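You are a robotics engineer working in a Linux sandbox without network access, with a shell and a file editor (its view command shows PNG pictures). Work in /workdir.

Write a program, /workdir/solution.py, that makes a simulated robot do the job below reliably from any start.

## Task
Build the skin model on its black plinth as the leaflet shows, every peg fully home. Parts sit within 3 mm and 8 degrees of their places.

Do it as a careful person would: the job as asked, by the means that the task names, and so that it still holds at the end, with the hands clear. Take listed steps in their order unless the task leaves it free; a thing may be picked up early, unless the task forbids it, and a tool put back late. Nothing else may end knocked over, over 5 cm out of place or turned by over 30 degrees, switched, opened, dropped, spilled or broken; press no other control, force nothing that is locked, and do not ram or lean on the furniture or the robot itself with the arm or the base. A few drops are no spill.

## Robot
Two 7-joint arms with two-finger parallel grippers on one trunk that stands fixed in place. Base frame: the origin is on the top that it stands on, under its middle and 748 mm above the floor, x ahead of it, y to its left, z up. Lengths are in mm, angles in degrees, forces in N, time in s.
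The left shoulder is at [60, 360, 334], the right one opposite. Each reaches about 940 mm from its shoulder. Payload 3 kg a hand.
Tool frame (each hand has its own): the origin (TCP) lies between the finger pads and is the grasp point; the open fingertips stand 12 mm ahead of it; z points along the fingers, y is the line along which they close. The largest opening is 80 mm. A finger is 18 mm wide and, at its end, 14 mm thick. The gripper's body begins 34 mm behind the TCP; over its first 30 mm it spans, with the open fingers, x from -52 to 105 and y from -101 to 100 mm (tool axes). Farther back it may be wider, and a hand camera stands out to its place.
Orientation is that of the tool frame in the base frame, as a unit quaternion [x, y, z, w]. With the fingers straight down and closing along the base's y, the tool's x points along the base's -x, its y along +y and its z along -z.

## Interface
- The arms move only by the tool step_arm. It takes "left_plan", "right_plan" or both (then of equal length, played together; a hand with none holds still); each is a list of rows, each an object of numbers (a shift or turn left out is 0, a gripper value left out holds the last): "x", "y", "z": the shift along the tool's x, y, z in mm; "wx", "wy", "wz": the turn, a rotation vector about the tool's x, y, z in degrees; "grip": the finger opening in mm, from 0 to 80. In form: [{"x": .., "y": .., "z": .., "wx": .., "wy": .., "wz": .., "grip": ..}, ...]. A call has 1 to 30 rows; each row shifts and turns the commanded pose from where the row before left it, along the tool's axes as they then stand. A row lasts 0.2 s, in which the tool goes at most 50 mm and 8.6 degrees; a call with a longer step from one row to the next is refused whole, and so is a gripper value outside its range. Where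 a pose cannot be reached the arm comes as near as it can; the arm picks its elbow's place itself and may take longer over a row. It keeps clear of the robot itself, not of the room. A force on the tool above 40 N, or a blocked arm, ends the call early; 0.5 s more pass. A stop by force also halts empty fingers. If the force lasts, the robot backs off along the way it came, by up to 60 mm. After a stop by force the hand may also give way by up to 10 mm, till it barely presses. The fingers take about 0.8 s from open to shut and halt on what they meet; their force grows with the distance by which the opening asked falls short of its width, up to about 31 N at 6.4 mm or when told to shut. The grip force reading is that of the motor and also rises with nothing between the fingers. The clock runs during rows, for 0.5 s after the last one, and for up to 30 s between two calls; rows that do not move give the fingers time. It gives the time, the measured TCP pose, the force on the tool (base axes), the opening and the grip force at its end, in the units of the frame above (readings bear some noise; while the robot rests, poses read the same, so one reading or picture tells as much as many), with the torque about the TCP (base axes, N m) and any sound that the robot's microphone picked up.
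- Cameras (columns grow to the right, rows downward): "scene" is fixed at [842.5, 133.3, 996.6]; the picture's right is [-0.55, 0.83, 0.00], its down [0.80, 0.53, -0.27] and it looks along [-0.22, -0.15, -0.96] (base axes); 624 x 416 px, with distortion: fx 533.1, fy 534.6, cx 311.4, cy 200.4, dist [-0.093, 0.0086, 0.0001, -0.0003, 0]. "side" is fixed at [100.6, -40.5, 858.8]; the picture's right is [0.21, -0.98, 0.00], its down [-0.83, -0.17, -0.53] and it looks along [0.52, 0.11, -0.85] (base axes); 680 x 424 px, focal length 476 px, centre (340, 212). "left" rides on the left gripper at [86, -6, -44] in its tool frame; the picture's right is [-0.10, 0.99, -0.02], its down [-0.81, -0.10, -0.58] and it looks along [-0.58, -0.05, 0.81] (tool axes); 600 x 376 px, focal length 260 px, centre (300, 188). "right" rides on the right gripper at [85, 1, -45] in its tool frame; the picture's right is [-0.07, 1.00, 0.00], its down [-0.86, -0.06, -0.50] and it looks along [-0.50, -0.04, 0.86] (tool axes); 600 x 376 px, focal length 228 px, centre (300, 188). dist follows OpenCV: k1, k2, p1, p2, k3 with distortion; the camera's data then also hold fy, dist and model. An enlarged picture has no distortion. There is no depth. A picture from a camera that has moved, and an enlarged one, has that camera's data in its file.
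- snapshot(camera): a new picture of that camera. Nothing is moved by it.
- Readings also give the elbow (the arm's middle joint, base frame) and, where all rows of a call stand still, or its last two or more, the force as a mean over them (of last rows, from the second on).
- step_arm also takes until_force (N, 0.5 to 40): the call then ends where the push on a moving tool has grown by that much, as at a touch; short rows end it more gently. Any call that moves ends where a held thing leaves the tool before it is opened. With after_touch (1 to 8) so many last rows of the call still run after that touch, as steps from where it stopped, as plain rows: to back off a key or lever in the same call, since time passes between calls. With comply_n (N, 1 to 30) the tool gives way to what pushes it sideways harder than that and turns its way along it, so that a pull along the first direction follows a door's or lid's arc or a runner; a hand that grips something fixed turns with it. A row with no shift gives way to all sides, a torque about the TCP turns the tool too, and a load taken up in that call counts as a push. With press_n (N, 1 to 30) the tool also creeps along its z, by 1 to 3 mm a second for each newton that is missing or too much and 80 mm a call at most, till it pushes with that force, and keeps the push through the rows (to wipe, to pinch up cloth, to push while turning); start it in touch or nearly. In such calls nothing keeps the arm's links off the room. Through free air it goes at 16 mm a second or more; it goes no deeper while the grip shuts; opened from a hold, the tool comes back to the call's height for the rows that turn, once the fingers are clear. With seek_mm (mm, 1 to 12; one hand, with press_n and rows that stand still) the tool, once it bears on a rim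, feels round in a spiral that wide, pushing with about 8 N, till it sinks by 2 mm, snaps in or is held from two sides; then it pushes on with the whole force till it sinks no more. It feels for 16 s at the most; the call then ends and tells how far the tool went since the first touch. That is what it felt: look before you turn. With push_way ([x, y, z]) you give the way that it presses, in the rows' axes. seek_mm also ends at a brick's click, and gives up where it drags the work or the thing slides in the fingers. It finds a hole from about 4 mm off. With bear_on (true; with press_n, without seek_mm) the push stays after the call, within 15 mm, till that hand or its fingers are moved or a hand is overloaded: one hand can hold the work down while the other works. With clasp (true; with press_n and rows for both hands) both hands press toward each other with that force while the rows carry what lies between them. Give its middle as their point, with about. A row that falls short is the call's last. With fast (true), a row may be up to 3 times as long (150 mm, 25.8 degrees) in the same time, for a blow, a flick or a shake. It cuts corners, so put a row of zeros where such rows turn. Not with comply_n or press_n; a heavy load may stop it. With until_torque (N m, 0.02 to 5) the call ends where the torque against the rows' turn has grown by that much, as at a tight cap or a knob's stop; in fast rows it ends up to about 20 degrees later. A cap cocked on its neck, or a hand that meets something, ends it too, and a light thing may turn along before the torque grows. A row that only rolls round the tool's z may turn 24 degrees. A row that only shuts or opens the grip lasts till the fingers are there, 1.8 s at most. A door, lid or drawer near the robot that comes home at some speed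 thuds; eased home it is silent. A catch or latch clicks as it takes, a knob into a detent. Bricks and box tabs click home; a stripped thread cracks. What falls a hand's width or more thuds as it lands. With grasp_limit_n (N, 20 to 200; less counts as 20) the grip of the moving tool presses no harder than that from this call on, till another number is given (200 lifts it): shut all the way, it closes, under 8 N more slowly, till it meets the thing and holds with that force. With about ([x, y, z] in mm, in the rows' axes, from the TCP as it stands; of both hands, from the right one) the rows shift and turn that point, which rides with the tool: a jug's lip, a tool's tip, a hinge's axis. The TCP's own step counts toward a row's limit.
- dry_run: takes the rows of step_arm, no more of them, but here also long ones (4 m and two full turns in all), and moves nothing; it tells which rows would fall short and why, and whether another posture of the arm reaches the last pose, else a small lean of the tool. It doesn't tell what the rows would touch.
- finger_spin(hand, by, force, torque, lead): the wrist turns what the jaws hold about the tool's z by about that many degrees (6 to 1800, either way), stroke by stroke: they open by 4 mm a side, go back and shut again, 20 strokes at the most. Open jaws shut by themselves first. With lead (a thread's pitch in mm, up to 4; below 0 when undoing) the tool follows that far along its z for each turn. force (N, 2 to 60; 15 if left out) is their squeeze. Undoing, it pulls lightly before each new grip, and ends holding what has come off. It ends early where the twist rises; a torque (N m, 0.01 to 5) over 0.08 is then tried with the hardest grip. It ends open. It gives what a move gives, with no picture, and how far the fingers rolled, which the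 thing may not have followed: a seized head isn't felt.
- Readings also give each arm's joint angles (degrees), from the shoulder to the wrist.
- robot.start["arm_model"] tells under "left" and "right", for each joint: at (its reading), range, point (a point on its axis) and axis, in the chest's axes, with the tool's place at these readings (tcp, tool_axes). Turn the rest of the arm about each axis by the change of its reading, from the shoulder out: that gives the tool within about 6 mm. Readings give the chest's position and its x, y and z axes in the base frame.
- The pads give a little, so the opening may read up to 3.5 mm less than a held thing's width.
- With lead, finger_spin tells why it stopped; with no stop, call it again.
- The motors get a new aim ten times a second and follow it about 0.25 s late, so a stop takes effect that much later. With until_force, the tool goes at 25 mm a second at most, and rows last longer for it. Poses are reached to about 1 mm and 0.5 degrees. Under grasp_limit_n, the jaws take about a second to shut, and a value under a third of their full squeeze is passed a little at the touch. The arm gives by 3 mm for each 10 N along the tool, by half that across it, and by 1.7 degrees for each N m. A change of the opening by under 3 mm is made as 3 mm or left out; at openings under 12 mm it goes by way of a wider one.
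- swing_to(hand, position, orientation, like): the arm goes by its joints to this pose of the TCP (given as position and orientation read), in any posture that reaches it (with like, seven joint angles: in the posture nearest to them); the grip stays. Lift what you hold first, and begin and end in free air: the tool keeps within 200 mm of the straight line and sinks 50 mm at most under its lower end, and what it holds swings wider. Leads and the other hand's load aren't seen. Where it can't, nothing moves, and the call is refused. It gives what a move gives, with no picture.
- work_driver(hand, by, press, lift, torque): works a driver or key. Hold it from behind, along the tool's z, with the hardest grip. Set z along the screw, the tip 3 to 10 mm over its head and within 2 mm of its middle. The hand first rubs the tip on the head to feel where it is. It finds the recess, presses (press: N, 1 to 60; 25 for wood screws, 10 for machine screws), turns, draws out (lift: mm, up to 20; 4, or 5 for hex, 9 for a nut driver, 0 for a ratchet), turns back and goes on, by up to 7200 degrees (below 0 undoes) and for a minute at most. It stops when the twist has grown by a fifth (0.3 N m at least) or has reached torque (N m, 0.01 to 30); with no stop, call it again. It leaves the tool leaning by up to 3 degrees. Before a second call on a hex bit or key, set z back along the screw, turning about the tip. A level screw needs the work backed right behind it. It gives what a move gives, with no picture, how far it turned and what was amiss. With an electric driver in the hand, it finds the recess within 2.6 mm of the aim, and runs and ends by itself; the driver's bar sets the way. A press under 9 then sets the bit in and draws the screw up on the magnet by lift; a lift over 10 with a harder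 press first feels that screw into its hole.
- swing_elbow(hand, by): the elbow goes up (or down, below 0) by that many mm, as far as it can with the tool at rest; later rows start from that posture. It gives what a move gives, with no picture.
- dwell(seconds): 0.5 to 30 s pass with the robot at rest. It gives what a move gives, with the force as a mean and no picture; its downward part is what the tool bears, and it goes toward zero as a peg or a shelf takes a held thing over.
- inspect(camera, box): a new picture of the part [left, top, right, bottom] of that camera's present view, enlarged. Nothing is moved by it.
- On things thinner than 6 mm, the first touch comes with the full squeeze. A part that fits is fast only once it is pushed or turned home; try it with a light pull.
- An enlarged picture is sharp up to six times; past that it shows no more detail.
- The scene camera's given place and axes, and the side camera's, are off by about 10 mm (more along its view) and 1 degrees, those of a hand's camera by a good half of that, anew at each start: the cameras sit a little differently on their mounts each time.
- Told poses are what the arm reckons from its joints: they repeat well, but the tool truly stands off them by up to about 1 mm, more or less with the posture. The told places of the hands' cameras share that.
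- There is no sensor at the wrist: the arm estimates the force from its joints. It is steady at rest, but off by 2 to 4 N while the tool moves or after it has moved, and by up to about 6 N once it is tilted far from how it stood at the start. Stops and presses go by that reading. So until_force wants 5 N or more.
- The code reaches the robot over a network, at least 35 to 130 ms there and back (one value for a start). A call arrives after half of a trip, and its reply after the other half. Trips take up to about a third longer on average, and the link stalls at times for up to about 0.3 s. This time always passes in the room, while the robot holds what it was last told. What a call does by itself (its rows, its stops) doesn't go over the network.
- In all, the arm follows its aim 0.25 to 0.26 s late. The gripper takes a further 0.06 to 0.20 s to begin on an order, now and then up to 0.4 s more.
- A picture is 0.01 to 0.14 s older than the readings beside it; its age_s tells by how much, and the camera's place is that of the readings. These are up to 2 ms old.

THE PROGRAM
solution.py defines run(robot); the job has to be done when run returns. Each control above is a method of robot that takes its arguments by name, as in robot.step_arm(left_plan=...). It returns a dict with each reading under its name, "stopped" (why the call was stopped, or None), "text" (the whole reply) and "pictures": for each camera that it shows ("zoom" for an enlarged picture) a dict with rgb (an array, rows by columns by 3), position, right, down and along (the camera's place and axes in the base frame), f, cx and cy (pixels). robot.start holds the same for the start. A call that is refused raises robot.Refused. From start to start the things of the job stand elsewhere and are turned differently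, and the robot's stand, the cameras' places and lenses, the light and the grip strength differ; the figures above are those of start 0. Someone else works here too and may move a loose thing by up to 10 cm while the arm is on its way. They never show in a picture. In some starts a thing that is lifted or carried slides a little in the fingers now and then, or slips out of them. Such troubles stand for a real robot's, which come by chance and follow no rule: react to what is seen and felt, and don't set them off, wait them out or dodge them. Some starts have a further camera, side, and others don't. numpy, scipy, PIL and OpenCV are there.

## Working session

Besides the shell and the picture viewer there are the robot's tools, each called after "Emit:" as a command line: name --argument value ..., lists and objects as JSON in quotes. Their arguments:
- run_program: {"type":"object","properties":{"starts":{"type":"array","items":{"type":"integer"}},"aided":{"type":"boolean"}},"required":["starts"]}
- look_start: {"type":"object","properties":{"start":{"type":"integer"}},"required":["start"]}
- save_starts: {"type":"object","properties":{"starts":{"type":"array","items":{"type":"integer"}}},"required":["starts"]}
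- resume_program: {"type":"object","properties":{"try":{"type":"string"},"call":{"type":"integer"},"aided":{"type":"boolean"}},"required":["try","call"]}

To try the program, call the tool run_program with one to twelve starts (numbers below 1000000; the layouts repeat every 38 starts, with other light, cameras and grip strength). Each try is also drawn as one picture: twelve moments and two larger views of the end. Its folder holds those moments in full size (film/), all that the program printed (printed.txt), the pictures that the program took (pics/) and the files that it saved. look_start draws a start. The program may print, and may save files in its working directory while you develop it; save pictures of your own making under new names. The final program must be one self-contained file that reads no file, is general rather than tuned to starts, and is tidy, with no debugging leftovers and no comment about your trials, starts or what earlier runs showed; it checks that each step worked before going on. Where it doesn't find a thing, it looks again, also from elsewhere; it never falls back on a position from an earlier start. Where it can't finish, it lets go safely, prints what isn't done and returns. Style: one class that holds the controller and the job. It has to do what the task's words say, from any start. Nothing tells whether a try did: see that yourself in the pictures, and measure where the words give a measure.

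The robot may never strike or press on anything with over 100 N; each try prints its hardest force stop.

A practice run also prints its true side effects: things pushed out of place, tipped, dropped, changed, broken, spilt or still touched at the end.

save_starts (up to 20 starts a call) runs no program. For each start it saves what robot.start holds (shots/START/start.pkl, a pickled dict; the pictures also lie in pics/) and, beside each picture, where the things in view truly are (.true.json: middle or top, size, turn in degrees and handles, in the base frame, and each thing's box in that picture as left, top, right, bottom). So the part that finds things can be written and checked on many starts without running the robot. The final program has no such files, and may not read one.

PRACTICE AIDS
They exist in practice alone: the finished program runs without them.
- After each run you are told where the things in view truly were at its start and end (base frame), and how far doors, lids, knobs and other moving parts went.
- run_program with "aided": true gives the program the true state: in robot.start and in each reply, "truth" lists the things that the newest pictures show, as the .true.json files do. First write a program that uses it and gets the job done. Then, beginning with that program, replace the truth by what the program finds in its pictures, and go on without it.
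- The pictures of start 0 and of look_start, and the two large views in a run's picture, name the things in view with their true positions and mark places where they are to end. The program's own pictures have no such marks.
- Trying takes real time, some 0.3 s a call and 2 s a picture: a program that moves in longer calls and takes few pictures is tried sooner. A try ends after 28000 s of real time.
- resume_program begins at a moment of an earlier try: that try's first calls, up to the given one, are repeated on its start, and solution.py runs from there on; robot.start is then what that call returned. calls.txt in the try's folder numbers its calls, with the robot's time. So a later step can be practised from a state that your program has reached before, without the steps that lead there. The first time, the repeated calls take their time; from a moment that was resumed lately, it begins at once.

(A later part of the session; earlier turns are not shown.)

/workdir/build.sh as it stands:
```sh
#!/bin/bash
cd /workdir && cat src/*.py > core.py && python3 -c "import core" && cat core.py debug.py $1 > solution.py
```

```bash
cd /workdir && cat mc.py | head -70; cat clean.py; cat why.py
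```

```text
from t2 import *
F=firsts()
def scene(seed):
    g=np.random.default_rng(seed); s,d=F[g.integers(len(F))]; R=Run(d); B=R.at(R.marks[0][1],R.marks[0][2])
    names=list(K.PARTS); n=names[seed%11]
    for m in names[:seed%11]: st=B.seat(m); B.poses[m]=B.poses[st.host]@st.pose
    for m in ('horny','epidermis'):
        if m!=n and m in B.poses and not B.is_built(m) and g.random()<.6: del B.poses[m]
    sh=B.shapes[n]; B.bare=B.bare|(B.table&(K.skyline([(B.shapes[m],p) for m,p in R.marks[0][2]['poses'].items() if m in K.PARTS],25)>-50))
    while 1:
        rest=K.turn('x',g.choice([0,0,0,90,-90,180])) if n in K.LAYERS or n=='oil' else K.turn('x',90)
        if n=='fat' and abs(rest[2,2])<.5: continue
        if n not in K.LAYERS and n!='oil':
            rest=min((K.turn('x',a) for a in np.arange(78,102,.5)),key=lambda r:-K.apply(r,sh.corners-sh.middle)[:,2].min())
        P=B.poses['plinth']@K.frame((g.uniform(-230,380),g.uniform(-110,260),0)); P=K.frame(P[:3,3])@K.turn('z',g.uniform(0,360) if g.random()<.6 else 90+180*g.integers(2)+g.normal()*12)@rest@K.frame(-sh.middle)
        on=(abs(K.apply(K.inverse(B.poses['board'])@P,sh.middle)[:2])<B.shapes['board'].high[:2]).all()
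        P=K.raised(P,B.table_height()+on*8*B.scale-K.height_range([(sh,P)])[0]); B.poses[n]=P
        c=K.clearance(B.thing(n),B.things(n,'board','table'))
        if 0<c<20 and K.clearance([(sh,K.raised(P,1.5))],B.thing('board'))>0: return B,n,s
if __name__=='__main__':
  for seed in map(int,sys.argv[1:]):
    B,n,s=scene(seed); t=time.time(); out=[]; rig(B,out); up=B.poses[n][2,2]
    try:
        for k in range(7):
            p=B.plan(n,B.seat(n),B.poses,[m for m in B.unbuilt() if m!=n])
            if p and not p.in_way: out.append('OK c%.0f'%p.cost); break
            if not B.set_aside(min(p.in_way) if p else n): out.append('FAIL room'); break
        else: out.append('FAIL loop')
    except K.Setback as e: out.append('FAIL '+str(e)[35:])
    print(seed,n,'up%.0f'%up,'%.0fs'%(time.time()-t),'; '.join(o if o[0] in 'POF' else ' '.join(o.split()[:2]) for o in out),flush=True)
from offline import *
import json
class Clean:
    "replays the pictures of a run without debug data"
    def __init__(s,d):
        s.d='runs/'+d; s.start=pickle.load(open('shots/%s/start.pkl'%d.split('start')[1],'rb'))
        s.files={int(os.path.basename(f).split('_')[0]):f for f in glob.glob(s.d+'/pics/*.png')}
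        s.calls=[l.split() for l in open(s.d+'/calls.txt')]; s.time={int(c[0]):float(c[1]) for c in s.calls}
        F=[f for i,f in sorted(s.files.items()) if i]; I=[int(c[0]) for c in s.calls if c[3] in('snapshot','inspect')]; assert len(F)==len(I),(len(F),len(I)); s.files=dict(zip(I,F))
        it=iter((1,2,3,4)); s.snapshot=lambda camera:{'pictures':{camera:s.pic(next(it))}}; s.inspect=lambda camera,box:{'pictures':{'zoom':s.pic(next(it))}}
        s.B=K.SkinModelBuilder(s); s.surveys=[]; last='right'
        for a,b in zip(s.calls,s.calls[1:]):
            if b[3]=='snapshot' and a[3]=='swing_to':
                i=int(b[0]); h='left' if 'left' in s.files[i] else 'right'
                if h=='left' and last=='right': s.surveys.append([])
                s.surveys[-1].append(i); last=h
    def pic(s,i): return dict(json.load(open(s.files[i][:-3]+'json')),rgb=np.array(Image.open(s.files[i]).convert('RGB')))
    def put(s,h,T):
        s.B.state.update({h+'_position':T[:3,3],h+'_orientation':K.Rotation.from_matrix(T[:3,:3]).as_quat(),h+'_finger_gap':80,h+'_joint angles':K.postures(s.B.arms[h],[T])[0][0]})
    def view(s,i):
        h='left' if 'left' in s.files[i] else 'right'; p=s.pic(i); s.put(h,K.read_camera(p).pose@K.inverse(s.B.mounts[h])); s.put(K.OTHER[h],K.PARKING[K.OTHER[h]]); return s.B.as_view(h,p)
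    def survey(s,k):
        s.V=[]
        def lr(h,_):
            V=[s.view(i) for i in s.surveys[k] if h in s.files[i]]; s.V+=V; return V
        s.B.look_round=lr; s.B.survey(); return s.B
    def save(s,k): pickle.dump({a:v for a,v in vars(s.B).items() if a in('poses','mount_error','white','table','bare','scale')},open(s.d+'/mem%d.pkl'%k,'wb'))
    def load(s,k): vars(s.B).update(pickle.load(open(s.d+'/mem%d.pkl'%k,'rb'))); s.B.rescale(s.B.scale); return s.B
    def views(s,k): return [s.view(i) for i in s.surveys[k]]
    def show(s,idx,cols=3,name='v/a.png'):
        ims=[s.pic(i)['rgb'] for i in idx]
        for i,im in zip(idx,ims): cv2.putText(im,'%d %ds'%(i,s.time[i]),(5,20),0,.7,(255,255,0),2)
        grid(ims,cols,name)
if __name__=='__main__':
    C=Clean(sys.argv[1]); print([(k,v[0],round(C.time[v[0]])) for k,v in enumerate(C.surveys)][:14])
    for k in range(1 if '32' in sys.argv[1] else 5):
        B=C.survey(k); C.save(k); print(k,{n:B.middle(n)[:2].round().tolist() for n in ('horny','epidermis','hair') if n in B.poses},flush=True)
def pair(C,i,gaps=(80,80)):
    P=[C.pic(i),C.pic(i+1)]
    for h,p,g in zip(K.HANDS,P,gaps): C.put(h,K.read_camera(p).pose@K.inverse(C.B.mounts[h])); C.B.state[h+'_finger_gap']=g
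    return [C.B.as_view(h,p,C.B.cast[h]) for h,p in zip(K.HANDS,P)]
D=lambda a,b:np.r_[(K.inverse(a)@b)[:3,3],np.degrees(K.rotation_between(K.UPRIGHT,K.inverse(a)@b))].round(1)
from t2 import *
from collections import Counter
def why(B,n):
    others=B.without(n); C=Counter(); near=[]
    print(n,'tilt',np.degrees(np.arcsin(B.poses[n][2,:2])),'to leaflet',K.apply(K.inverse(B.poses['leaflet']),B.middle(n)))
    for w in B.grips(n,B.poses[n],True):
        for t in w.tools:
            pr={m:K.clearance([(K.PALM,t)],B.thing(m),25)-4 for m in others}
            fr={m:K.clearance(K.gripper(t,w.width+8)[1:]+K.gripper(t,w.width)[1:],B.thing(m),8)-1.2 for m in others}
            bad={'P'+m:round(v) for m,v in pr.items() if v<0}|{'F'+m:round(v,1) for m,v in fr.items() if v<0}
            if not bad or min(bad.values())>-25:
                info=[]
                for h in K.HANDS:
                    (j,),(m,)=K.postures(B.arms[h],[t]); info.append((round(m),round(B.elbow_room(h,j,B.things(n)))))
                near.append((min(bad.values(),default=0),'c%.1f w%.0f x%.0f'%(w.cost,w.width,w.grip[0,3]),t[:2,0].round(1),t[:2,2].round(1),{k:float(v) for k,v in bad.items()},info))
    for x in sorted(near,key=lambda o:-o[0])[:14]: print(*x[1:])
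if __name__=='__main__':
    why(marked(sys.argv[1]),sys.argv[2])
```

```bash
cd /workdir && cat src/60_moving.py; cat debug.py
```

```text
    # ------------------------------------------------------------ moving

    def command(self, control, **arguments):
        """Runs one control and keeps its readings; tells whether it ran to its end."""
        try:
            reply = control(**arguments)
        except self.robot.Refused as refusal:
            raise Setback(f'a move was refused: {refusal}') from refusal
        self.state.update(reply)
        if self.load:
            name, hand = self.load.name, self.load.hand
            self.poses[name] = self.tool(hand) @ self.load.pose
            if self.gap(hand) < 1.5 or 'left the tool' in (reply['stopped'] or ''):
                self.load = None
                del self.poses[name]
                raise Setback(f'the {PARTS[name].title} slipped out of the fingers')
        return not reply['stopped']

    def play(self, hand, rows, **options):
        return all(self.command(self.robot.step_arm, **{hand + '_plan': rows[i:i + 30]}, **options)
                   for i in range(0, len(rows), 30))

    def set_grip(self, hand, opening):
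        if abs(self.gap(hand) - opening) > 2:
            self.play(hand, [{'grip': float(min(opening, 80))}])

    def rows(self, hand, poses):
        poses = [self.tool(hand), *poses]
        steps = [inverse(a) @ b for a, b in zip(poses, poses[1:])]
        steps = [np.r_[step[:3, 3], np.degrees(rotation_between(UPRIGHT, step))].tolist() for step in steps]
        return [dict(zip(('x', 'y', 'z', 'wx', 'wy', 'wz'), step)) for step in steps]

    def move(self, hand, *targets, pace=40, **options):
        """Moves the tool in straight lines through the targets; tells whether nothing stopped it."""
        poses = [pose for a, b in zip([self.tool(hand), *targets], targets) for pose in between(a, b, pace)]
        return self.play(hand, self.rows(hand, poses), **options)

    def go(self, hand, *targets, **options):
        """A move that has to arrive."""
        if not self.move(hand, *targets, **options):
            raise Setback(f'the {hand} hand met something on its way')
        distance, angle = separation(self.tool(hand), targets[-1])
        if distance > 12 or angle > 5:
            raise Setback(f'the {hand} hand fell short of its aim')

    def settle(self, hand, target):
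        """Closes in on a pose near by until it is met exactly."""
        self.go(hand, target, until_force=12)
        for _ in range(5):
            distance, angle = separation(self.tool(hand), raised(target, 0.7 * (self.tool(hand) - target)[2, 3]))
            if distance < 0.4 and angle < 0.25:
                break
            tool = self.tool(hand)
            error = np.r_[(target - tool)[:3, 3], rotation_between(tool, target)]
            self.move(hand, nudged(tool, 0.65 * error, tool[:3, 3]))

    def overhead(self, tool, height=SWING_HEIGHT):
        """The pose lifted until all of the gripper is that high over the table."""
        floor = self.table_height() if 'table' in self.poses else 0
        return raised(tool, max(0, floor + height - height_range(gripper(tool, 80))[0]))

    def rise(self, hand):
        """Takes a hand straight up as far as it goes, and then aside if the other arm is in its way."""
        target = self.overhead(self.tool(hand))
        if target[2, 3] > self.tool(hand)[2, 3] + 15:
            self.move(hand, raised(self.tool(hand), 5), raised(self.tool(hand), 15), target)
        if target[2, 3] > self.tool(hand)[2, 3] + 15:
            away = unit((self.tool(hand) - self.tool(OTHER[hand]))[:3, 3] * (1, 1, 0))
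            self.move(hand, frame(50 * away) @ target, until_force=10)
        if target[2, 3] > self.tool(hand)[2, 3] + 15 and clearance(self.body(hand), self.things(), 60) < 60:
            raise Setback(f'the {hand} hand does not come clear')

    def swing(self, hand, tool, joints=None):
        """Takes an empty hand, high over everything, to above this pose."""
        self.rise(hand)
        tool, arm = self.overhead(tool), self.arms[hand]
        if max(separation(self.tool(hand), tool)) > 3:
            like = postures(arm, [tool]) if joints is None else reach(arm, [tool], [joints])
            if not self.command(self.robot.swing_to, hand=hand, position=tool[:3, 3].tolist(), like=like[0][0].tolist(),
                                orientation=Rotation.from_matrix(tool[:3, :3]).as_quat().tolist()):
                raise Setback(f'the {hand} arm was stopped in a swing')

    def park(self, hand):
        self.swing(hand, PARKING[hand])
        self.set_grip(hand, 80)

    def lower(self, hand, target):
        """Goes straight down: briskly over all things, then feeling its way."""
        top = self.overhead(target, 150)
        if target[2, 3] + 5 < top[2, 3] < self.tool(hand)[2, 3]:
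            self.go(hand, top, pace=30)
        self.go(hand, target, until_force=10)

    def routes(self, target):
        """Ways for the loaded hand to the target, just clear over all things.  The first bend so as to
        keep the load low, over open ground and away from the table's edge."""
        hand, name = self.load.hand, self.load.name
        inland, room = self.inland(), self.open_ground(name)
        ground = np.maximum(skyline(self.things(name), CARRY_ROOM[name]), self.table_height() + 26)
        bodies = gripper(UPRIGHT, self.gap(hand)) + [(self.shapes[name], self.load.pose)]
        skin = np.vstack([apply(pose, shape.skin) for shape, pose in bodies])

        def bent(line, bend):
            poses, bows = line.copy(), np.arange(1, len(bend) + 1)
            poses[:, :2, 3] += np.sin(np.outer(np.linspace(0, np.pi, len(line)), bows)) / bows @ bend
            points = skin @ np.swapaxes(poses[:, :3, :3], 1, 2) + poses[:, None, :3, 3]
            heights = poses[:, 2, 3] + (look_up(ground, points) - points[..., 2]).max(1)
            heights[[0, -1]] = np.maximum(heights, line[:, 2, 3])[[0, -1]]
            heights = np.minimum(np.maximum.accumulate(heights), np.maximum.accumulate(heights[::-1])[::-1])
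            poses[:, 2, 3] = ndimage.maximum_filter1d(heights, 3)
            places = (np.array([line[0], *poses, target]) @ self.load.pose @ frame(self.shapes[name].middle))[:, :3, 3]
            risk = 0.12 + np.exp(-look_up(inland, places) / (1.5 * np.maximum(places[:, 2] - self.table_height(), 1)))
            risk += 0.15 * np.exp(-look_up(room, places) / 30)
            lengths = np.linalg.norm(np.diff(places, axis=0), axis=1)
            return Record(cost=lengths @ (risk[1:] + risk[:-1]), bend=bend, poses=poses)

        for long_way in (False, True):
            line = np.array([self.tool(hand)] + between(self.tool(hand), target, 16, long_way))
            plain = [bent(line, np.array([(x, 0), (0, 0), (0, 0)])) for x in (0, 60, -60, 120)]
            best = min(plain, key=lambda route: route.cost)
            for size in np.linspace(70, 5, 250):
                other = bent(line, best.bend + self.rng.normal(size=(3, 2)) * size)
                best = min(best, other, key=lambda route: route.cost)
            yield from (route.poses for route in [best, *plain])

    def can_follow(self, hand, route):
        """Whether an arm can go along a route and leave upward from its end."""
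        arm, way_out = self.arms[hand], between(route[-1], self.overhead(route[-1]), 40)
        for joints, margin in follow(arm, self.joints(hand), [*route, *way_out]):
            if margin < 0.3 or clearance(limb(arm, joints)[WRIST], self.things(), 0) < 0:
                return False
        rows = self.rows(hand, route[::-1 - len(route) // 30][::-1])
        return 'would fall short' not in self.robot.dry_run(**{hand + '_plan': rows})['text']

    def carry(self, target):
        """Lifts the load and takes it, clear over all that is on the way, to the tool's target."""
        hand = self.load.hand
        route = next((route for route in self.routes(target) if self.can_follow(hand, route)), None)
        if route is None:
            raise Setback(f'there is no way to carry the {PARTS[self.load.name].title}')
        self.go(hand, raised(self.tool(hand), min(15, route[0][2, 3] - self.tool(hand)[2, 3])), until_force=12)
        self.go(hand, *route)
        if route[-1][2, 3] > target[2, 3] + 1:
            self.go(hand, target, until_force=10)


import time as _time, pickle as _pickle, copy as _copy, traceback as _tb
np.set_printoptions(precision=1, suppress=True, linewidth=200)
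def _d(a, b):
    o = inverse(a) @ b
    return np.r_[o[:3, 3], np.degrees(rotation_between(UPRIGHT, o))]
class Debug(SkinModelBuilder):
    def __init__(s, r):
        s.t0 = _time.time(); s.f = open('dbg.txt', 'w'); s.meta = []; s.marks = []; s.ncall = 0
        super().__init__(r)
        _pickle.dump({k: v for k, v in r.start.items() if k != 'pictures'}, open('start.pkl', 'wb'))
    def log(s, *a): print('%4d %4d #%d' % (_time.time() - s.t0, s.state['time'], len(s.meta)), *a, file=s.f, flush=True)
    def mem(s): return _copy.deepcopy({k: v for k, v in vars(s).items() if k not in ('robot', 'f', 'meta', 'marks', 'shapes', 'state', 'arms', 'table', 'bare', 'parked', 'failures', 'first_survey')} | {'state': {k: v for k, v in s.state.items() if k.startswith(('left', 'right', 'time'))}})
    def as_view(s, hand, p, cast=1):
        s.meta.append((hand, {k: v for k, v in p.items() if k != "rgb"} | {"cast": cast}, s.mem()))
        return super().as_view(hand, p, cast)
    def command(s, control, **k):
        def c(**k):
            r = control(**k); h = k.get('hand') or ('left' if 'left_plan' in k else 'right')
            if r['stopped']: s.log('   stop', h, r['stopped'][:75], np.array(r[h + '_position']), np.array(r[h + '_ft_force']))
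            return r
        return super().command(c, **k)
    def survey(s, *a):
        s.log('survey'); super().survey(*a); s.log('surveyed; missing', [n for n in PARTS if n not in s.poses], 'unbuilt', s.unbuilt())
        s.marks.append(('survey', len(s.meta), s.mem(), s.table, s.bare))
    def detect(s, views, n):
        r = super().detect(views, n); s.log('   detect', n, *([s.middle(n), 'up %.2f' % s.poses[n][2, 2], 'cred %.2f' % s.credibility(views, n)] if n in s.poses else ['NONE'])); return r
    def is_still_there(s, views, n):
        r = super().is_still_there(views, n); c = s.credibility(views, n)
        if not r or c < .5: s.log('   still', n, r, '%.2f' % c)
        return r
    def transfer(s, p):
        g = inverse(p.pose) @ p.pick.tool
        s.log('PLAN %s->%s %s c%.1f x%.0f z%.0f p%.0f o%.0f/%.0f' % (p.name, p.seat.host, p.pick.hand[0] + '>' * bool(p.handover) + 'R' * bool(p.way.slack), getattr(p, 'cost', 0), g[0, 3], g[2, 3], np.degrees(np.arccos(np.clip(-g[2, 2], -1, 1))), p.pick.opening, p.place.opening), s.middle(p.name))
        super().transfer(p)
    def push(s, p):
        s.log('PUSH', p.name, p.start.hand, p.start.tool[:3, 3], p.start.tool[:3, 2], (p.end - p.start.tool)[:3, 3]); super().push(p)
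    def can_follow(s, h, r):
        ok = super().can_follow(h, r)
        if not ok: s.log('   route refused')
        return ok
    def feel_for_seat(s, seat):
        super().feel_for_seat(seat); s.log('   feel', s.state['stopped'])
    def follow_board(s, v):
        a = dict(s.poses); super().follow_board(v); d = np.array([separation(a[n], s.poses[n])[0] for n in ('holders', 'plinth')])
        if d.max() > .8: s.log('   SHIFT', d)
    def locate_closely(s, hand, n, views):
        a = s.poses[n]; super().locate_closely(hand, n, views); s.log('   close', _d(a, s.poses[n]), '%.2f' % s.credibility(views[-1:], n))
    def credibility(s, *a):
        s.cred = super().credibility(*a); return s.cred
    def grasp(s, hand, n, way, o):
        try: super().grasp(hand, n, way, o)
        finally: s.log('   grasp', s.shut, '%.1f' % way.width, 'ev %.2f' % s.ev.edges, s.ev.count)
    def set_grip(s, hand, o):
        super().set_grip(hand, o)
        if o == 0: s.shut = s.gap(hand)
    def evidence(s, *a):
        s.ev = super().evidence(*a); return s.ev
    def watch(s, *a, **k):
        r = super().watch(*a, **k); hand = OTHER[s.load.hand]; s.log('   watch', s.tool(hand)[:3, 3], 'gap', s.gap(OTHER[hand]), *([] if r else ['NO VIEW'])); return r
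    def measure(s, n, seat, *a):
        p = s.poses[n]
        try: return super().measure(n, seat, *a)
        finally: s.log('   meas', _d(p, s.poses[n]), 'seat', _d(s.poses[seat.host] @ seat.pose, s.poses[n]), '%.2f' % s.cred)
_si = Setback.__init__
def run(robot):
    b = Debug(robot)
    Setback.__init__ = lambda e, *a: (b.log('SETBACK', *a, *([b.tool(h)[:3, 3].round() for h in HANDS] if 'slip' in a[0] or 'hand' in a[0] else [])), _si(e, *a))[1]
    try: b.build()
    except Exception: b.log(_tb.format_exc()); print(_tb.format_exc()[-600:])
    finally:
        import resource; b.log('end', resource.getrusage(0).ru_maxrss >> 10, 'MB', int(_time.process_time()), 'cpu'); _pickle.dump((b.meta, b.marks), open('meta.pkl', 'wb'))
```

```bash
cd /workdir && ./build.sh && cp core.py solution.py && rm -rf /tmp/src_v30 && cp -r src /tmp/src_v30 && timeout 500 python3 mc.py 301 302 303 306 && wc -l solution.py
```

```text
301 sweat up-0 1s OK c9
302 follicle up-0 2s OK c7
303 oil up1 3s OK c5
306 epidermis up0 36s epidermis l>R; OK c5
2068 solution.py
```

Emit:
run_program --starts '[1001,2002,3003,4004,5005,6006]'

```text
start 1001: the program ran to its end; ended at 904 s after 606 calls; force stops 0; side effects: none; picture: runs/030_start1001/film.png
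truly, at the start (base frame, mm): fat layer middle [493.0, -350.0, 23.0], turned -176.0 degrees; dermis block middle [533.0, -207.0, 41.0], turned 22.0 degrees; epidermis layer middle [376.0, -30.0, 19.0], turned -98.0 degrees; horny layer middle [442.0, -16.0, 16.0], turned -85.0 degrees; artery loop middle [629.0, 62.0, 42.0], turned -104.0 degrees; vein loop middle [455.0, 337.0, 34.0], turned -86.0 degrees; sweat gland middle [602.0, 150.0, 48.0], turned -41.0 degrees; nerve ending middle [634.0, 251.0, 36.0], turned -116.0 degrees; hair follicle middle [365.0, 338.0, 38.0], turned 160.0 degrees; oil gland middle [550.0, 360.0, 7.0], turned 158.0 degrees; hair shaft middle [381.0, 194.0, 54.0], turned -119.0 degrees; model plinth middle [525.0, -18.0, 20.0], turned 89.0 degrees; red lead middle [393.0, 503.0, 3.0]; blue lead middle [371.0, 489.0, 4.0]; skin model board middle [486.0, -17.0, 21.0], turned 89.0 degrees; red plug middle [417.0, 608.0, 7.0], turned -15.0 degrees
truly, at the end (base frame, mm): fat layer middle [524.0, -18.0, 43.0], turned 89.0 degrees; dermis block middle [510.0, -18.0, 85.0], turned 89.0 degrees; epidermis layer middle [510.0, -18.0, 122.0], turned 89.0 degrees; horny layer middle [509.0, -57.0, 134.0], turned 89.0 degrees; artery loop middle [536.0, -110.0, 75.0], turned -91.0 degrees; vein loop middle [537.0, -62.0, 75.0], turned -91.0 degrees; sweat gland middle [539.0, 35.0, 81.0], turned -59.0 degrees; nerve ending middle [540.0, 77.0, 69.0], turned -143.0 degrees; hair follicle middle [538.0, -11.0, 78.0], turned 67.0 degrees; oil gland middle [538.0, -11.0, 94.0], turned 151.0 degrees; hair shaft middle [538.0, -11.0, 133.0], turned -139.0 degrees; black lead middle [367.0, -550.0, 5.0]; yellow lead middle [394.0, -573.0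, 3.0]; blue plug middle [395.0, 602.0, 7.0], turned -39.0 degrees; red lead middle [393.0, 503.0, 3.0]; red plug middle [417.0, 608.0, 7.0], turned -15.0 degrees
truly, parts that move: teal mailer left front ear turns from 90 (shut) to 0 (open) degrees: -0 at the start, -0 to -0 on the way, -0 at the end; teal mailer front wall turns from 90 (shut) to 0 (open) degrees: -0 at the start, -0 to -0 on the way, -0 at the end; teal mailer right front ear turns from 90 (shut) to 0 (open) degrees: -0 at the start, -0 to -0 on the way, -0 at the end
Looking again, as the horny layer is no longer where it was.
The skin model is built.

start 2002: the program ran to its end; ended at 1038 s after 688 calls; force stops 0; side effects: none; picture: runs/030_start2002/film.png
truly, at the start (base frame, mm): fat layer middle [495.0, -338.0, 16.0], turned -35.0 degrees; dermis block middle [513.0, -240.0, 32.0], turned -18.0 degrees; epidermis layer middle [362.0, 13.0, 9.0], turned -107.0 degrees; horny layer middle [441.0, -29.0, 7.0], turned 119.0 degrees; artery loop middle [538.0, 185.0, 33.0], turned -18.0 degrees; vein loop middle [650.0, 257.0, 33.0], turned 13.0 degrees; sweat gland middle [487.0, 132.0, 40.0], turned 131.0 degrees; nerve ending middle [659.0, 51.0, 27.0], turned 165.0 degrees; hair follicle middle [502.0, 344.0, 29.0], turned -90.0 degrees; oil gland middle [457.0, 238.0, 5.0], turned -172.0 degrees; hair shaft middle [435.0, 182.0, 46.0], turned 87.0 degrees; model plinth middle [555.0, -21.0, 11.0], turned 87.0 degrees; red lead middle [434.0, 502.0, -7.0]; skin model board middle [515.0, -20.0, 12.0], turned 87.0 degrees; blue lead middle [345.0, 474.0, -7.0]; blue plug middle [387.0, 558.0, -3.0], turned -11.0 degrees
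truly, at the end (base frame, mm): fat layer middle [555.0, -21.0, 34.0], turned 87.0 degrees; dermis block middle [540.0, -21.0, 78.0], turned 87.0 degrees; epidermis layer middle [540.0, -20.0, 115.0], turned 87.0 degrees; horny layer middle [538.0, -60.0, 128.0], turned 87.0 degrees; artery loop middle [564.0, -116.0, 67.0], turned -93.0 degrees; vein loop middle [567.0, -66.0, 67.0], turned -93.0 degrees; sweat gland middle [572.0, 32.0, 74.0], turned 129.0 degrees; nerve ending middle [573.0, 76.0, 61.0], turned 173.0 degrees; hair follicle middle [570.0, -14.0, 71.0], turned -160.0 degrees; oil gland middle [570.0, -15.0, 86.0], turned 166.0 degrees; hair shaft middle [570.0, -14.0, 127.0], turned 69.0 degrees; blue plug middle [387.0, 558.0, -3.0], turned -11.0 degrees; yellow lead middle [394.0, -535.0, -7.0]; blue plug middle [356.0, 591.0, -3.0], turned -27.0 degrees; red plug middle [416.0, 608.0, -3.0], turned -43.0 degrees; red lead middle [434.0, 502.0, -7.0]
Looking again, as the hair shaft slipped out of the fingers.
The skin model is built.

start 3003: the program ran to its end; ended at 1932 s after 1199 calls; force stops 0; side effects: none; picture: runs/030_start3003/film.png
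truly, at the start (base frame, mm): fat layer middle [499.0, -304.0, 19.0], turned 78.0 degrees; dermis block middle [679.0, 102.0, 36.0], turned -92.0 degrees; epidermis layer middle [425.0, 57.0, 14.0], turned -89.0 degrees; horny layer middle [482.0, 46.0, 10.0], turned -93.0 degrees; artery loop middle [649.0, 274.0, 37.0], turned -5.0 degrees; vein loop middle [584.0, 419.0, 29.0], turned -64.0 degrees; sweat gland middle [601.0, 204.0, 44.0], turned 46.0 degrees; nerve ending middle [574.0, 254.0, 31.0], turned 98.0 degrees; hair follicle middle [651.0, 401.0, 33.0], turned -143.0 degrees; oil gland middle [443.0, 371.0, 9.0], turned 133.0 degrees; hair shaft middle [456.0, 247.0, 50.0], turned 87.0 degrees; model plinth middle [577.0, 42.0, 15.0], turned 87.0 degrees; skin model board middle [537.0, 43.0, 16.0], turned 87.0 degrees; skin model leaflet middle [260.0, 104.0, 126.0], turned 91.0 degrees; red lead middle [464.0, 578.0, -3.0]; red plug middle [543.0, 648.0, 1.0], turned -12.0 degrees
truly, at the end (base frame, mm): fat layer middle [575.0, 41.0, 38.0], turned 87.0 degrees; dermis block middle [560.0, 42.0, 82.0], turned 87.0 degrees; epidermis layer middle [560.0, 42.0, 120.0], turned 87.0 degrees; horny layer middle [559.0, 3.0, 132.0], turned 87.0 degrees; artery loop middle [584.0, -54.0, 71.0], turned -92.0 degrees; vein loop middle [586.0, -5.0, 71.0], turned -93.0 degrees; sweat gland middle [591.0, 95.0, 78.0], turned 31.0 degrees; nerve ending middle [593.0, 138.0, 65.0], turned 84.0 degrees; hair follicle middle [589.0, 48.0, 75.0], turned 161.0 degrees; oil gland middle [589.0, 48.0, 91.0], turned 19.0 degrees; hair shaft middle [589.0, 48.0, 131.0], turned 94.0 degrees; yellow plug middle [392.0, -574.0, 1.0], turned -12.0 degrees; black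 plug middle [338.0, -555.0, 1.0], turned -59.0 degrees; red lead middle [464.0, 578.0, -3.0]; yellow lead middle [463.0, -491.0, -3.0]; blue lead middle [340.0, 596.0, -3.0]
Looking again, as the oil gland does not go home.
Looking again, as the oil gland is no longer where it was.
Looking again, as there is no way to carry the oil gland.
Looking again, as the oil gland is no longer where it was.
Looking again, as there is no way to carry the oil gland.
Looking again, as the oil gland does not go home.
Looking again, as the oil gland is no longer where it was.
The skin model is built.

start 4004: the program ran to its end; ended at 725 s after 549 calls; force stops 0; side effects: none; picture: runs/030_start4004/film.png
truly, at the start (base frame, mm): fat layer middle [626.0, -346.0, 18.0], turned 92.0 degrees; dermis block middle [532.0, -173.0, 36.0], turned 2.0 degrees; epidermis layer middle [418.0, 28.0, 15.0], turned 106.0 degrees; horny layer middle [495.0, -69.0, 12.0], turned -95.0 degrees; artery loop middle [699.0, 253.0, 37.0], turned 142.0 degrees; vein loop middle [612.0, 387.0, 30.0], turned 123.0 degrees; sweat gland middle [725.0, 156.0, 36.0], turned 69.0 degrees; nerve ending middle [513.0, 261.0, 31.0], turned 18.0 degrees; hair follicle middle [496.0, 411.0, 33.0], turned 83.0 degrees; oil gland middle [424.0, 377.0, 3.0], turned 107.0 degrees; hair shaft middle [461.0, 219.0, 48.0], turned 36.0 degrees; model plinth middle [591.0, 34.0, 16.0], turned 86.0 degrees; skin model board middle [554.0, 36.0, 17.0], turned 86.0 degrees; skin model leaflet middle [249.0, 149.0, 129.0], turned 86.0 degrees; red lead middle [546.0, 543.0, -1.0]
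truly, at the end (base frame, mm): fat layer middle [591.0, 34.0, 38.0], turned 86.0 degrees; dermis block middle [578.0, 34.0, 79.0], turned 86.0 degrees; epidermis layer middle [578.0, 34.0, 114.0], turned 86.0 degrees; horny layer middle [576.0, -3.0, 126.0], turned 86.0 degrees; artery loop middle [599.0, -56.0, 69.0], turned 86.0 degrees; vein loop middle [602.0, -9.0, 69.0], turned 86.0 degrees; sweat gland middle [608.0, 84.0, 75.0], turned 69.0 degrees; nerve ending middle [610.0, 124.0, 63.0], turned 49.0 degrees; hair follicle middle [605.0, 40.0, 72.0], turned 11.0 degrees; oil gland middle [605.0, 40.0, 87.0], turned 124.0 degrees; hair shaft middle [605.0, 40.0, 125.0], turned 63.0 degrees; yellow plug middle [383.0, -521.0, 3.0], turned 115.0 degrees; black plug middle [341.0, -528.0, 3.0], turned -15.0 degrees; yellow plug middle [444.0, -613.0, 3.0], turned 168.0 degrees; black plug middle [312.0, -540.0, 3.0], turned 9.0 degrees; red plug middle [449.0, 619.0, 3.0], turned 34.0 degrees
truly, parts that move: teal mailer left front ear turns from 90 (shut) to 0 (open) degrees: -0 at the start, -0 to -0 on the way, -0 at the end
The skin model is built.

start 5005: the program ran to its end; ended at 1112 s after 762 calls; force stops 0; side effects: none; picture: runs/030_start5005/film.png
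truly, at the start (base frame, mm): fat layer middle [583.0, -313.0, 23.0], turned -34.0 degrees; dermis block middle [504.0, -158.0, 40.0], turned -176.0 degrees; epidermis layer middle [393.0, -5.0, 19.0], turned -86.0 degrees; horny layer middle [447.0, -17.0, 15.0], turned -81.0 degrees; artery loop middle [516.0, 184.0, 41.0], turned -66.0 degrees; vein loop middle [310.0, 259.0, 34.0], turned -59.0 degrees; sweat gland middle [487.0, 223.0, 48.0], turned 61.0 degrees; nerve ending middle [527.0, 255.0, 36.0], turned -150.0 degrees; hair follicle middle [538.0, 377.0, 9.0], turned -161.0 degrees; oil gland middle [469.0, 403.0, 6.0], turned 89.0 degrees; hair shaft middle [390.0, 201.0, 54.0], turned 96.0 degrees; model plinth middle [538.0, 21.0, 20.0], turned 96.0 degrees; skin model board middle [499.0, 17.0, 20.0], turned 96.0 degrees; red lead middle [437.0, 575.0, 2.0]; skin model leaflet middle [211.0, -68.0, 132.0], turned 90.0 degrees
truly, at the end (base frame, mm): fat layer middle [538.0, 21.0, 42.0], turned 96.0 degrees; dermis block middle [524.0, 20.0, 85.0], turned 96.0 degrees; epidermis layer middle [524.0, 20.0, 122.0], turned 96.0 degrees; horny layer middle [528.0, -19.0, 134.0], turned 96.0 degrees; artery loop middle [562.0, -69.0, 74.0], turned -84.0 degrees; vein loop middle [557.0, -21.0, 74.0], turned -84.0 degrees; sweat gland middle [546.0, 76.0, 81.0], turned 36.0 degrees; nerve ending middle [542.0, 118.0, 69.0], turned -172.0 degrees; hair follicle middle [551.0, 31.0, 78.0], turned -148.0 degrees; oil gland middle [551.0, 31.0, 94.0], turned 8.0 degrees; hair shaft middle [551.0, 31.0, 133.0], turned 30.0 degrees; yellow lead middle [426.0, -532.0, 2.0]; red lead middle [437.0, 575.0, 2.0]; red plug middle [334.0, 588.0, 6.0], turned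 66.0 degrees; black plug middle [412.0, -628.0, 6.0], turned -115.0 degrees; black lead middle [324.0, -591.0, 3.0]
truly, parts that move: teal mailer left front ear turns from 90 (shut) to 0 (open) degrees: -0 at the start, -0 to -0 on the way, -0 at the end; teal mailer front wall turns from 90 (shut) to 0 (open) degrees: -0 at the start, -0 to -0 on the way, -0 at the end
Looking again, as the oil gland slipped out of the fingers.
Looking again, as the hair shaft slipped out of the fingers.
The skin model is built.

start 6006: the program ran to its end; ended at 784 s after 578 calls; force stops 0; side effects: none; picture: runs/030_start6006/film.png
truly, at the start (base frame, mm): fat layer middle [505.0, -289.0, 20.0], turned 43.0 degrees; dermis block middle [506.0, -141.0, 35.0], turned -179.0 degrees; epidermis layer middle [415.0, 42.0, 15.0], turned -85.0 degrees; horny layer middle [472.0, 45.0, 12.0], turned -87.0 degrees; artery loop middle [525.0, 252.0, 37.0], turned 105.0 degrees; vein loop middle [649.0, 335.0, 29.0], turned -80.0 degrees; sweat gland middle [595.0, 244.0, 43.0], turned -14.0 degrees; nerve ending middle [633.0, 234.0, 31.0], turned 124.0 degrees; hair follicle middle [322.0, 306.0, 33.0], turned -72.0 degrees; oil gland middle [554.0, 373.0, 3.0], turned 15.0 degrees; hair shaft middle [424.0, 213.0, 49.0], turned -82.0 degrees; red lead middle [383.0, 544.0, 0.0]; model plinth middle [555.0, 36.0, 16.0], turned 93.0 degrees; blue lead middle [308.0, 557.0, 0.0]; skin model board middle [518.0, 34.0, 17.0], turned 93.0 degrees
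truly, at the end (base frame, mm): fat layer middle [556.0, 36.0, 37.0], turned 93.0 degrees; dermis block middle [542.0, 34.0, 78.0], turned 94.0 degrees; epidermis layer middle [542.0, 34.0, 113.0], turned 94.0 degrees; horny layer middle [544.0, -3.0, 125.0], turned 94.0 degrees; artery loop middle [574.0, -51.0, 68.0], turned 94.0 degrees; vein loop middle [571.0, -6.0, 68.0], turned -86.0 degrees; sweat gland middle [566.0, 87.0, 74.0], turned -42.0 degrees; nerve ending middle [563.0, 127.0, 63.0], turned 105.0 degrees; hair follicle middle [569.0, 44.0, 72.0], turned 161.0 degrees; oil gland middle [569.0, 43.0, 86.0], turned -58.0 degrees; hair shaft middle [569.0, 44.0, 124.0], turned -105.0 degrees; black plug middle [380.0, -542.0, 3.0], turned 145.0 degrees; black plug middle [351.0, -556.0, 3.0], turned -31.0 degrees; red lead middle [383.0, 544.0, 0.0]; yellow lead middle [453.0, -509.0, 0.0]; yellow plug middle [424.0, -628.0, 3.0], turned -171.0 degrees
Looking again, as the oil gland slipped out of the fingers.
The skin model is built.
```

View /workdir/runs/030_start3003/film.png

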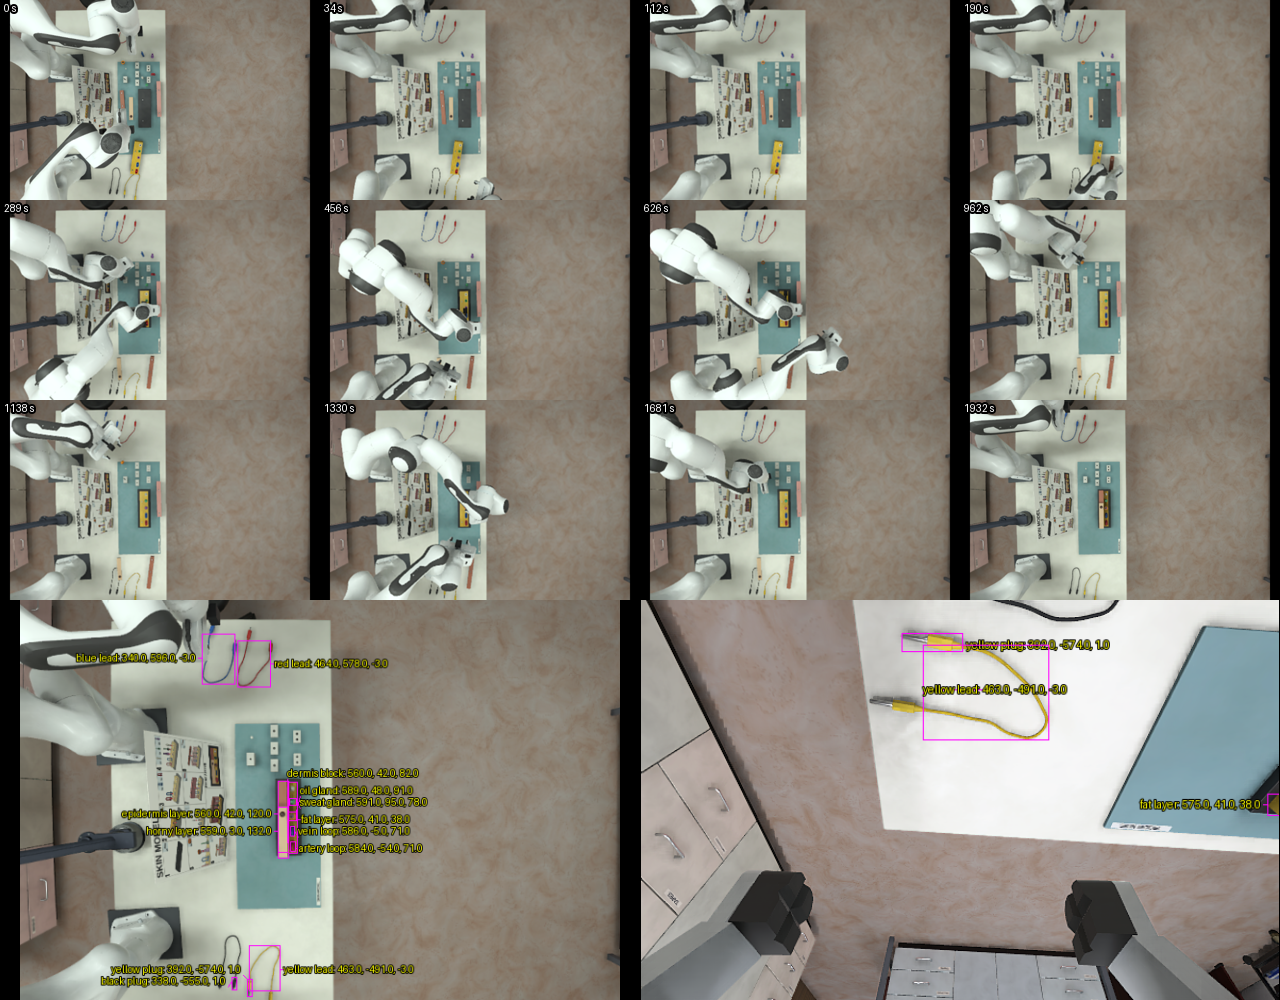

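Emit:
save_starts --starts '[3003]'

```text
shots/3003: start.pkl, pics/000_scene.true.json, pics/000_right.true.json, pics/000_left.true.json, pics/000_side.true.json
```

```bash
cd /workdir && head -3 runs/030_start3003/calls.txt && cat runs/030_start3003/printed.txt && awk '{print $4}' runs/030_start3003/calls.txt | sort | uniq -c && sed -n 330,345p runs/030_start3003/calls.txt | cut -c1-200
```

```text
1 0.1 s snapshot
2 0.1 s inspect
3 0.2 s snapshot
Looking again, as the oil gland does not go home.
Looking again, as the oil gland is no longer where it was.
Looking again, as there is no way to carry the oil gland.
Looking again, as the oil gland is no longer where it was.
Looking again, as there is no way to carry the oil gland.
Looking again, as the oil gland does not go home.
Looking again, as the oil gland is no longer where it was.
The skin model is built.
     20 dry_run
    239 inspect
    180 snapshot
    510 step_arm
    250 swing_to
330 517.6 s swing_to
331 519.6 s step_arm
332 522.6 s swing_to
333 522.7 s inspect
334 522.8 s snapshot
335 523.8 s step_arm
336 525.2 s step_arm
337 527.2 s step_arm
338 527.3 s inspect
339 528.3 s step_arm
340 529.2 s step_arm
341 530.0 s step_arm
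342 530.7 s step_arm
343 531.5 s step_arm
344 532.3 s step_arm
345 534.7 s step_arm
```

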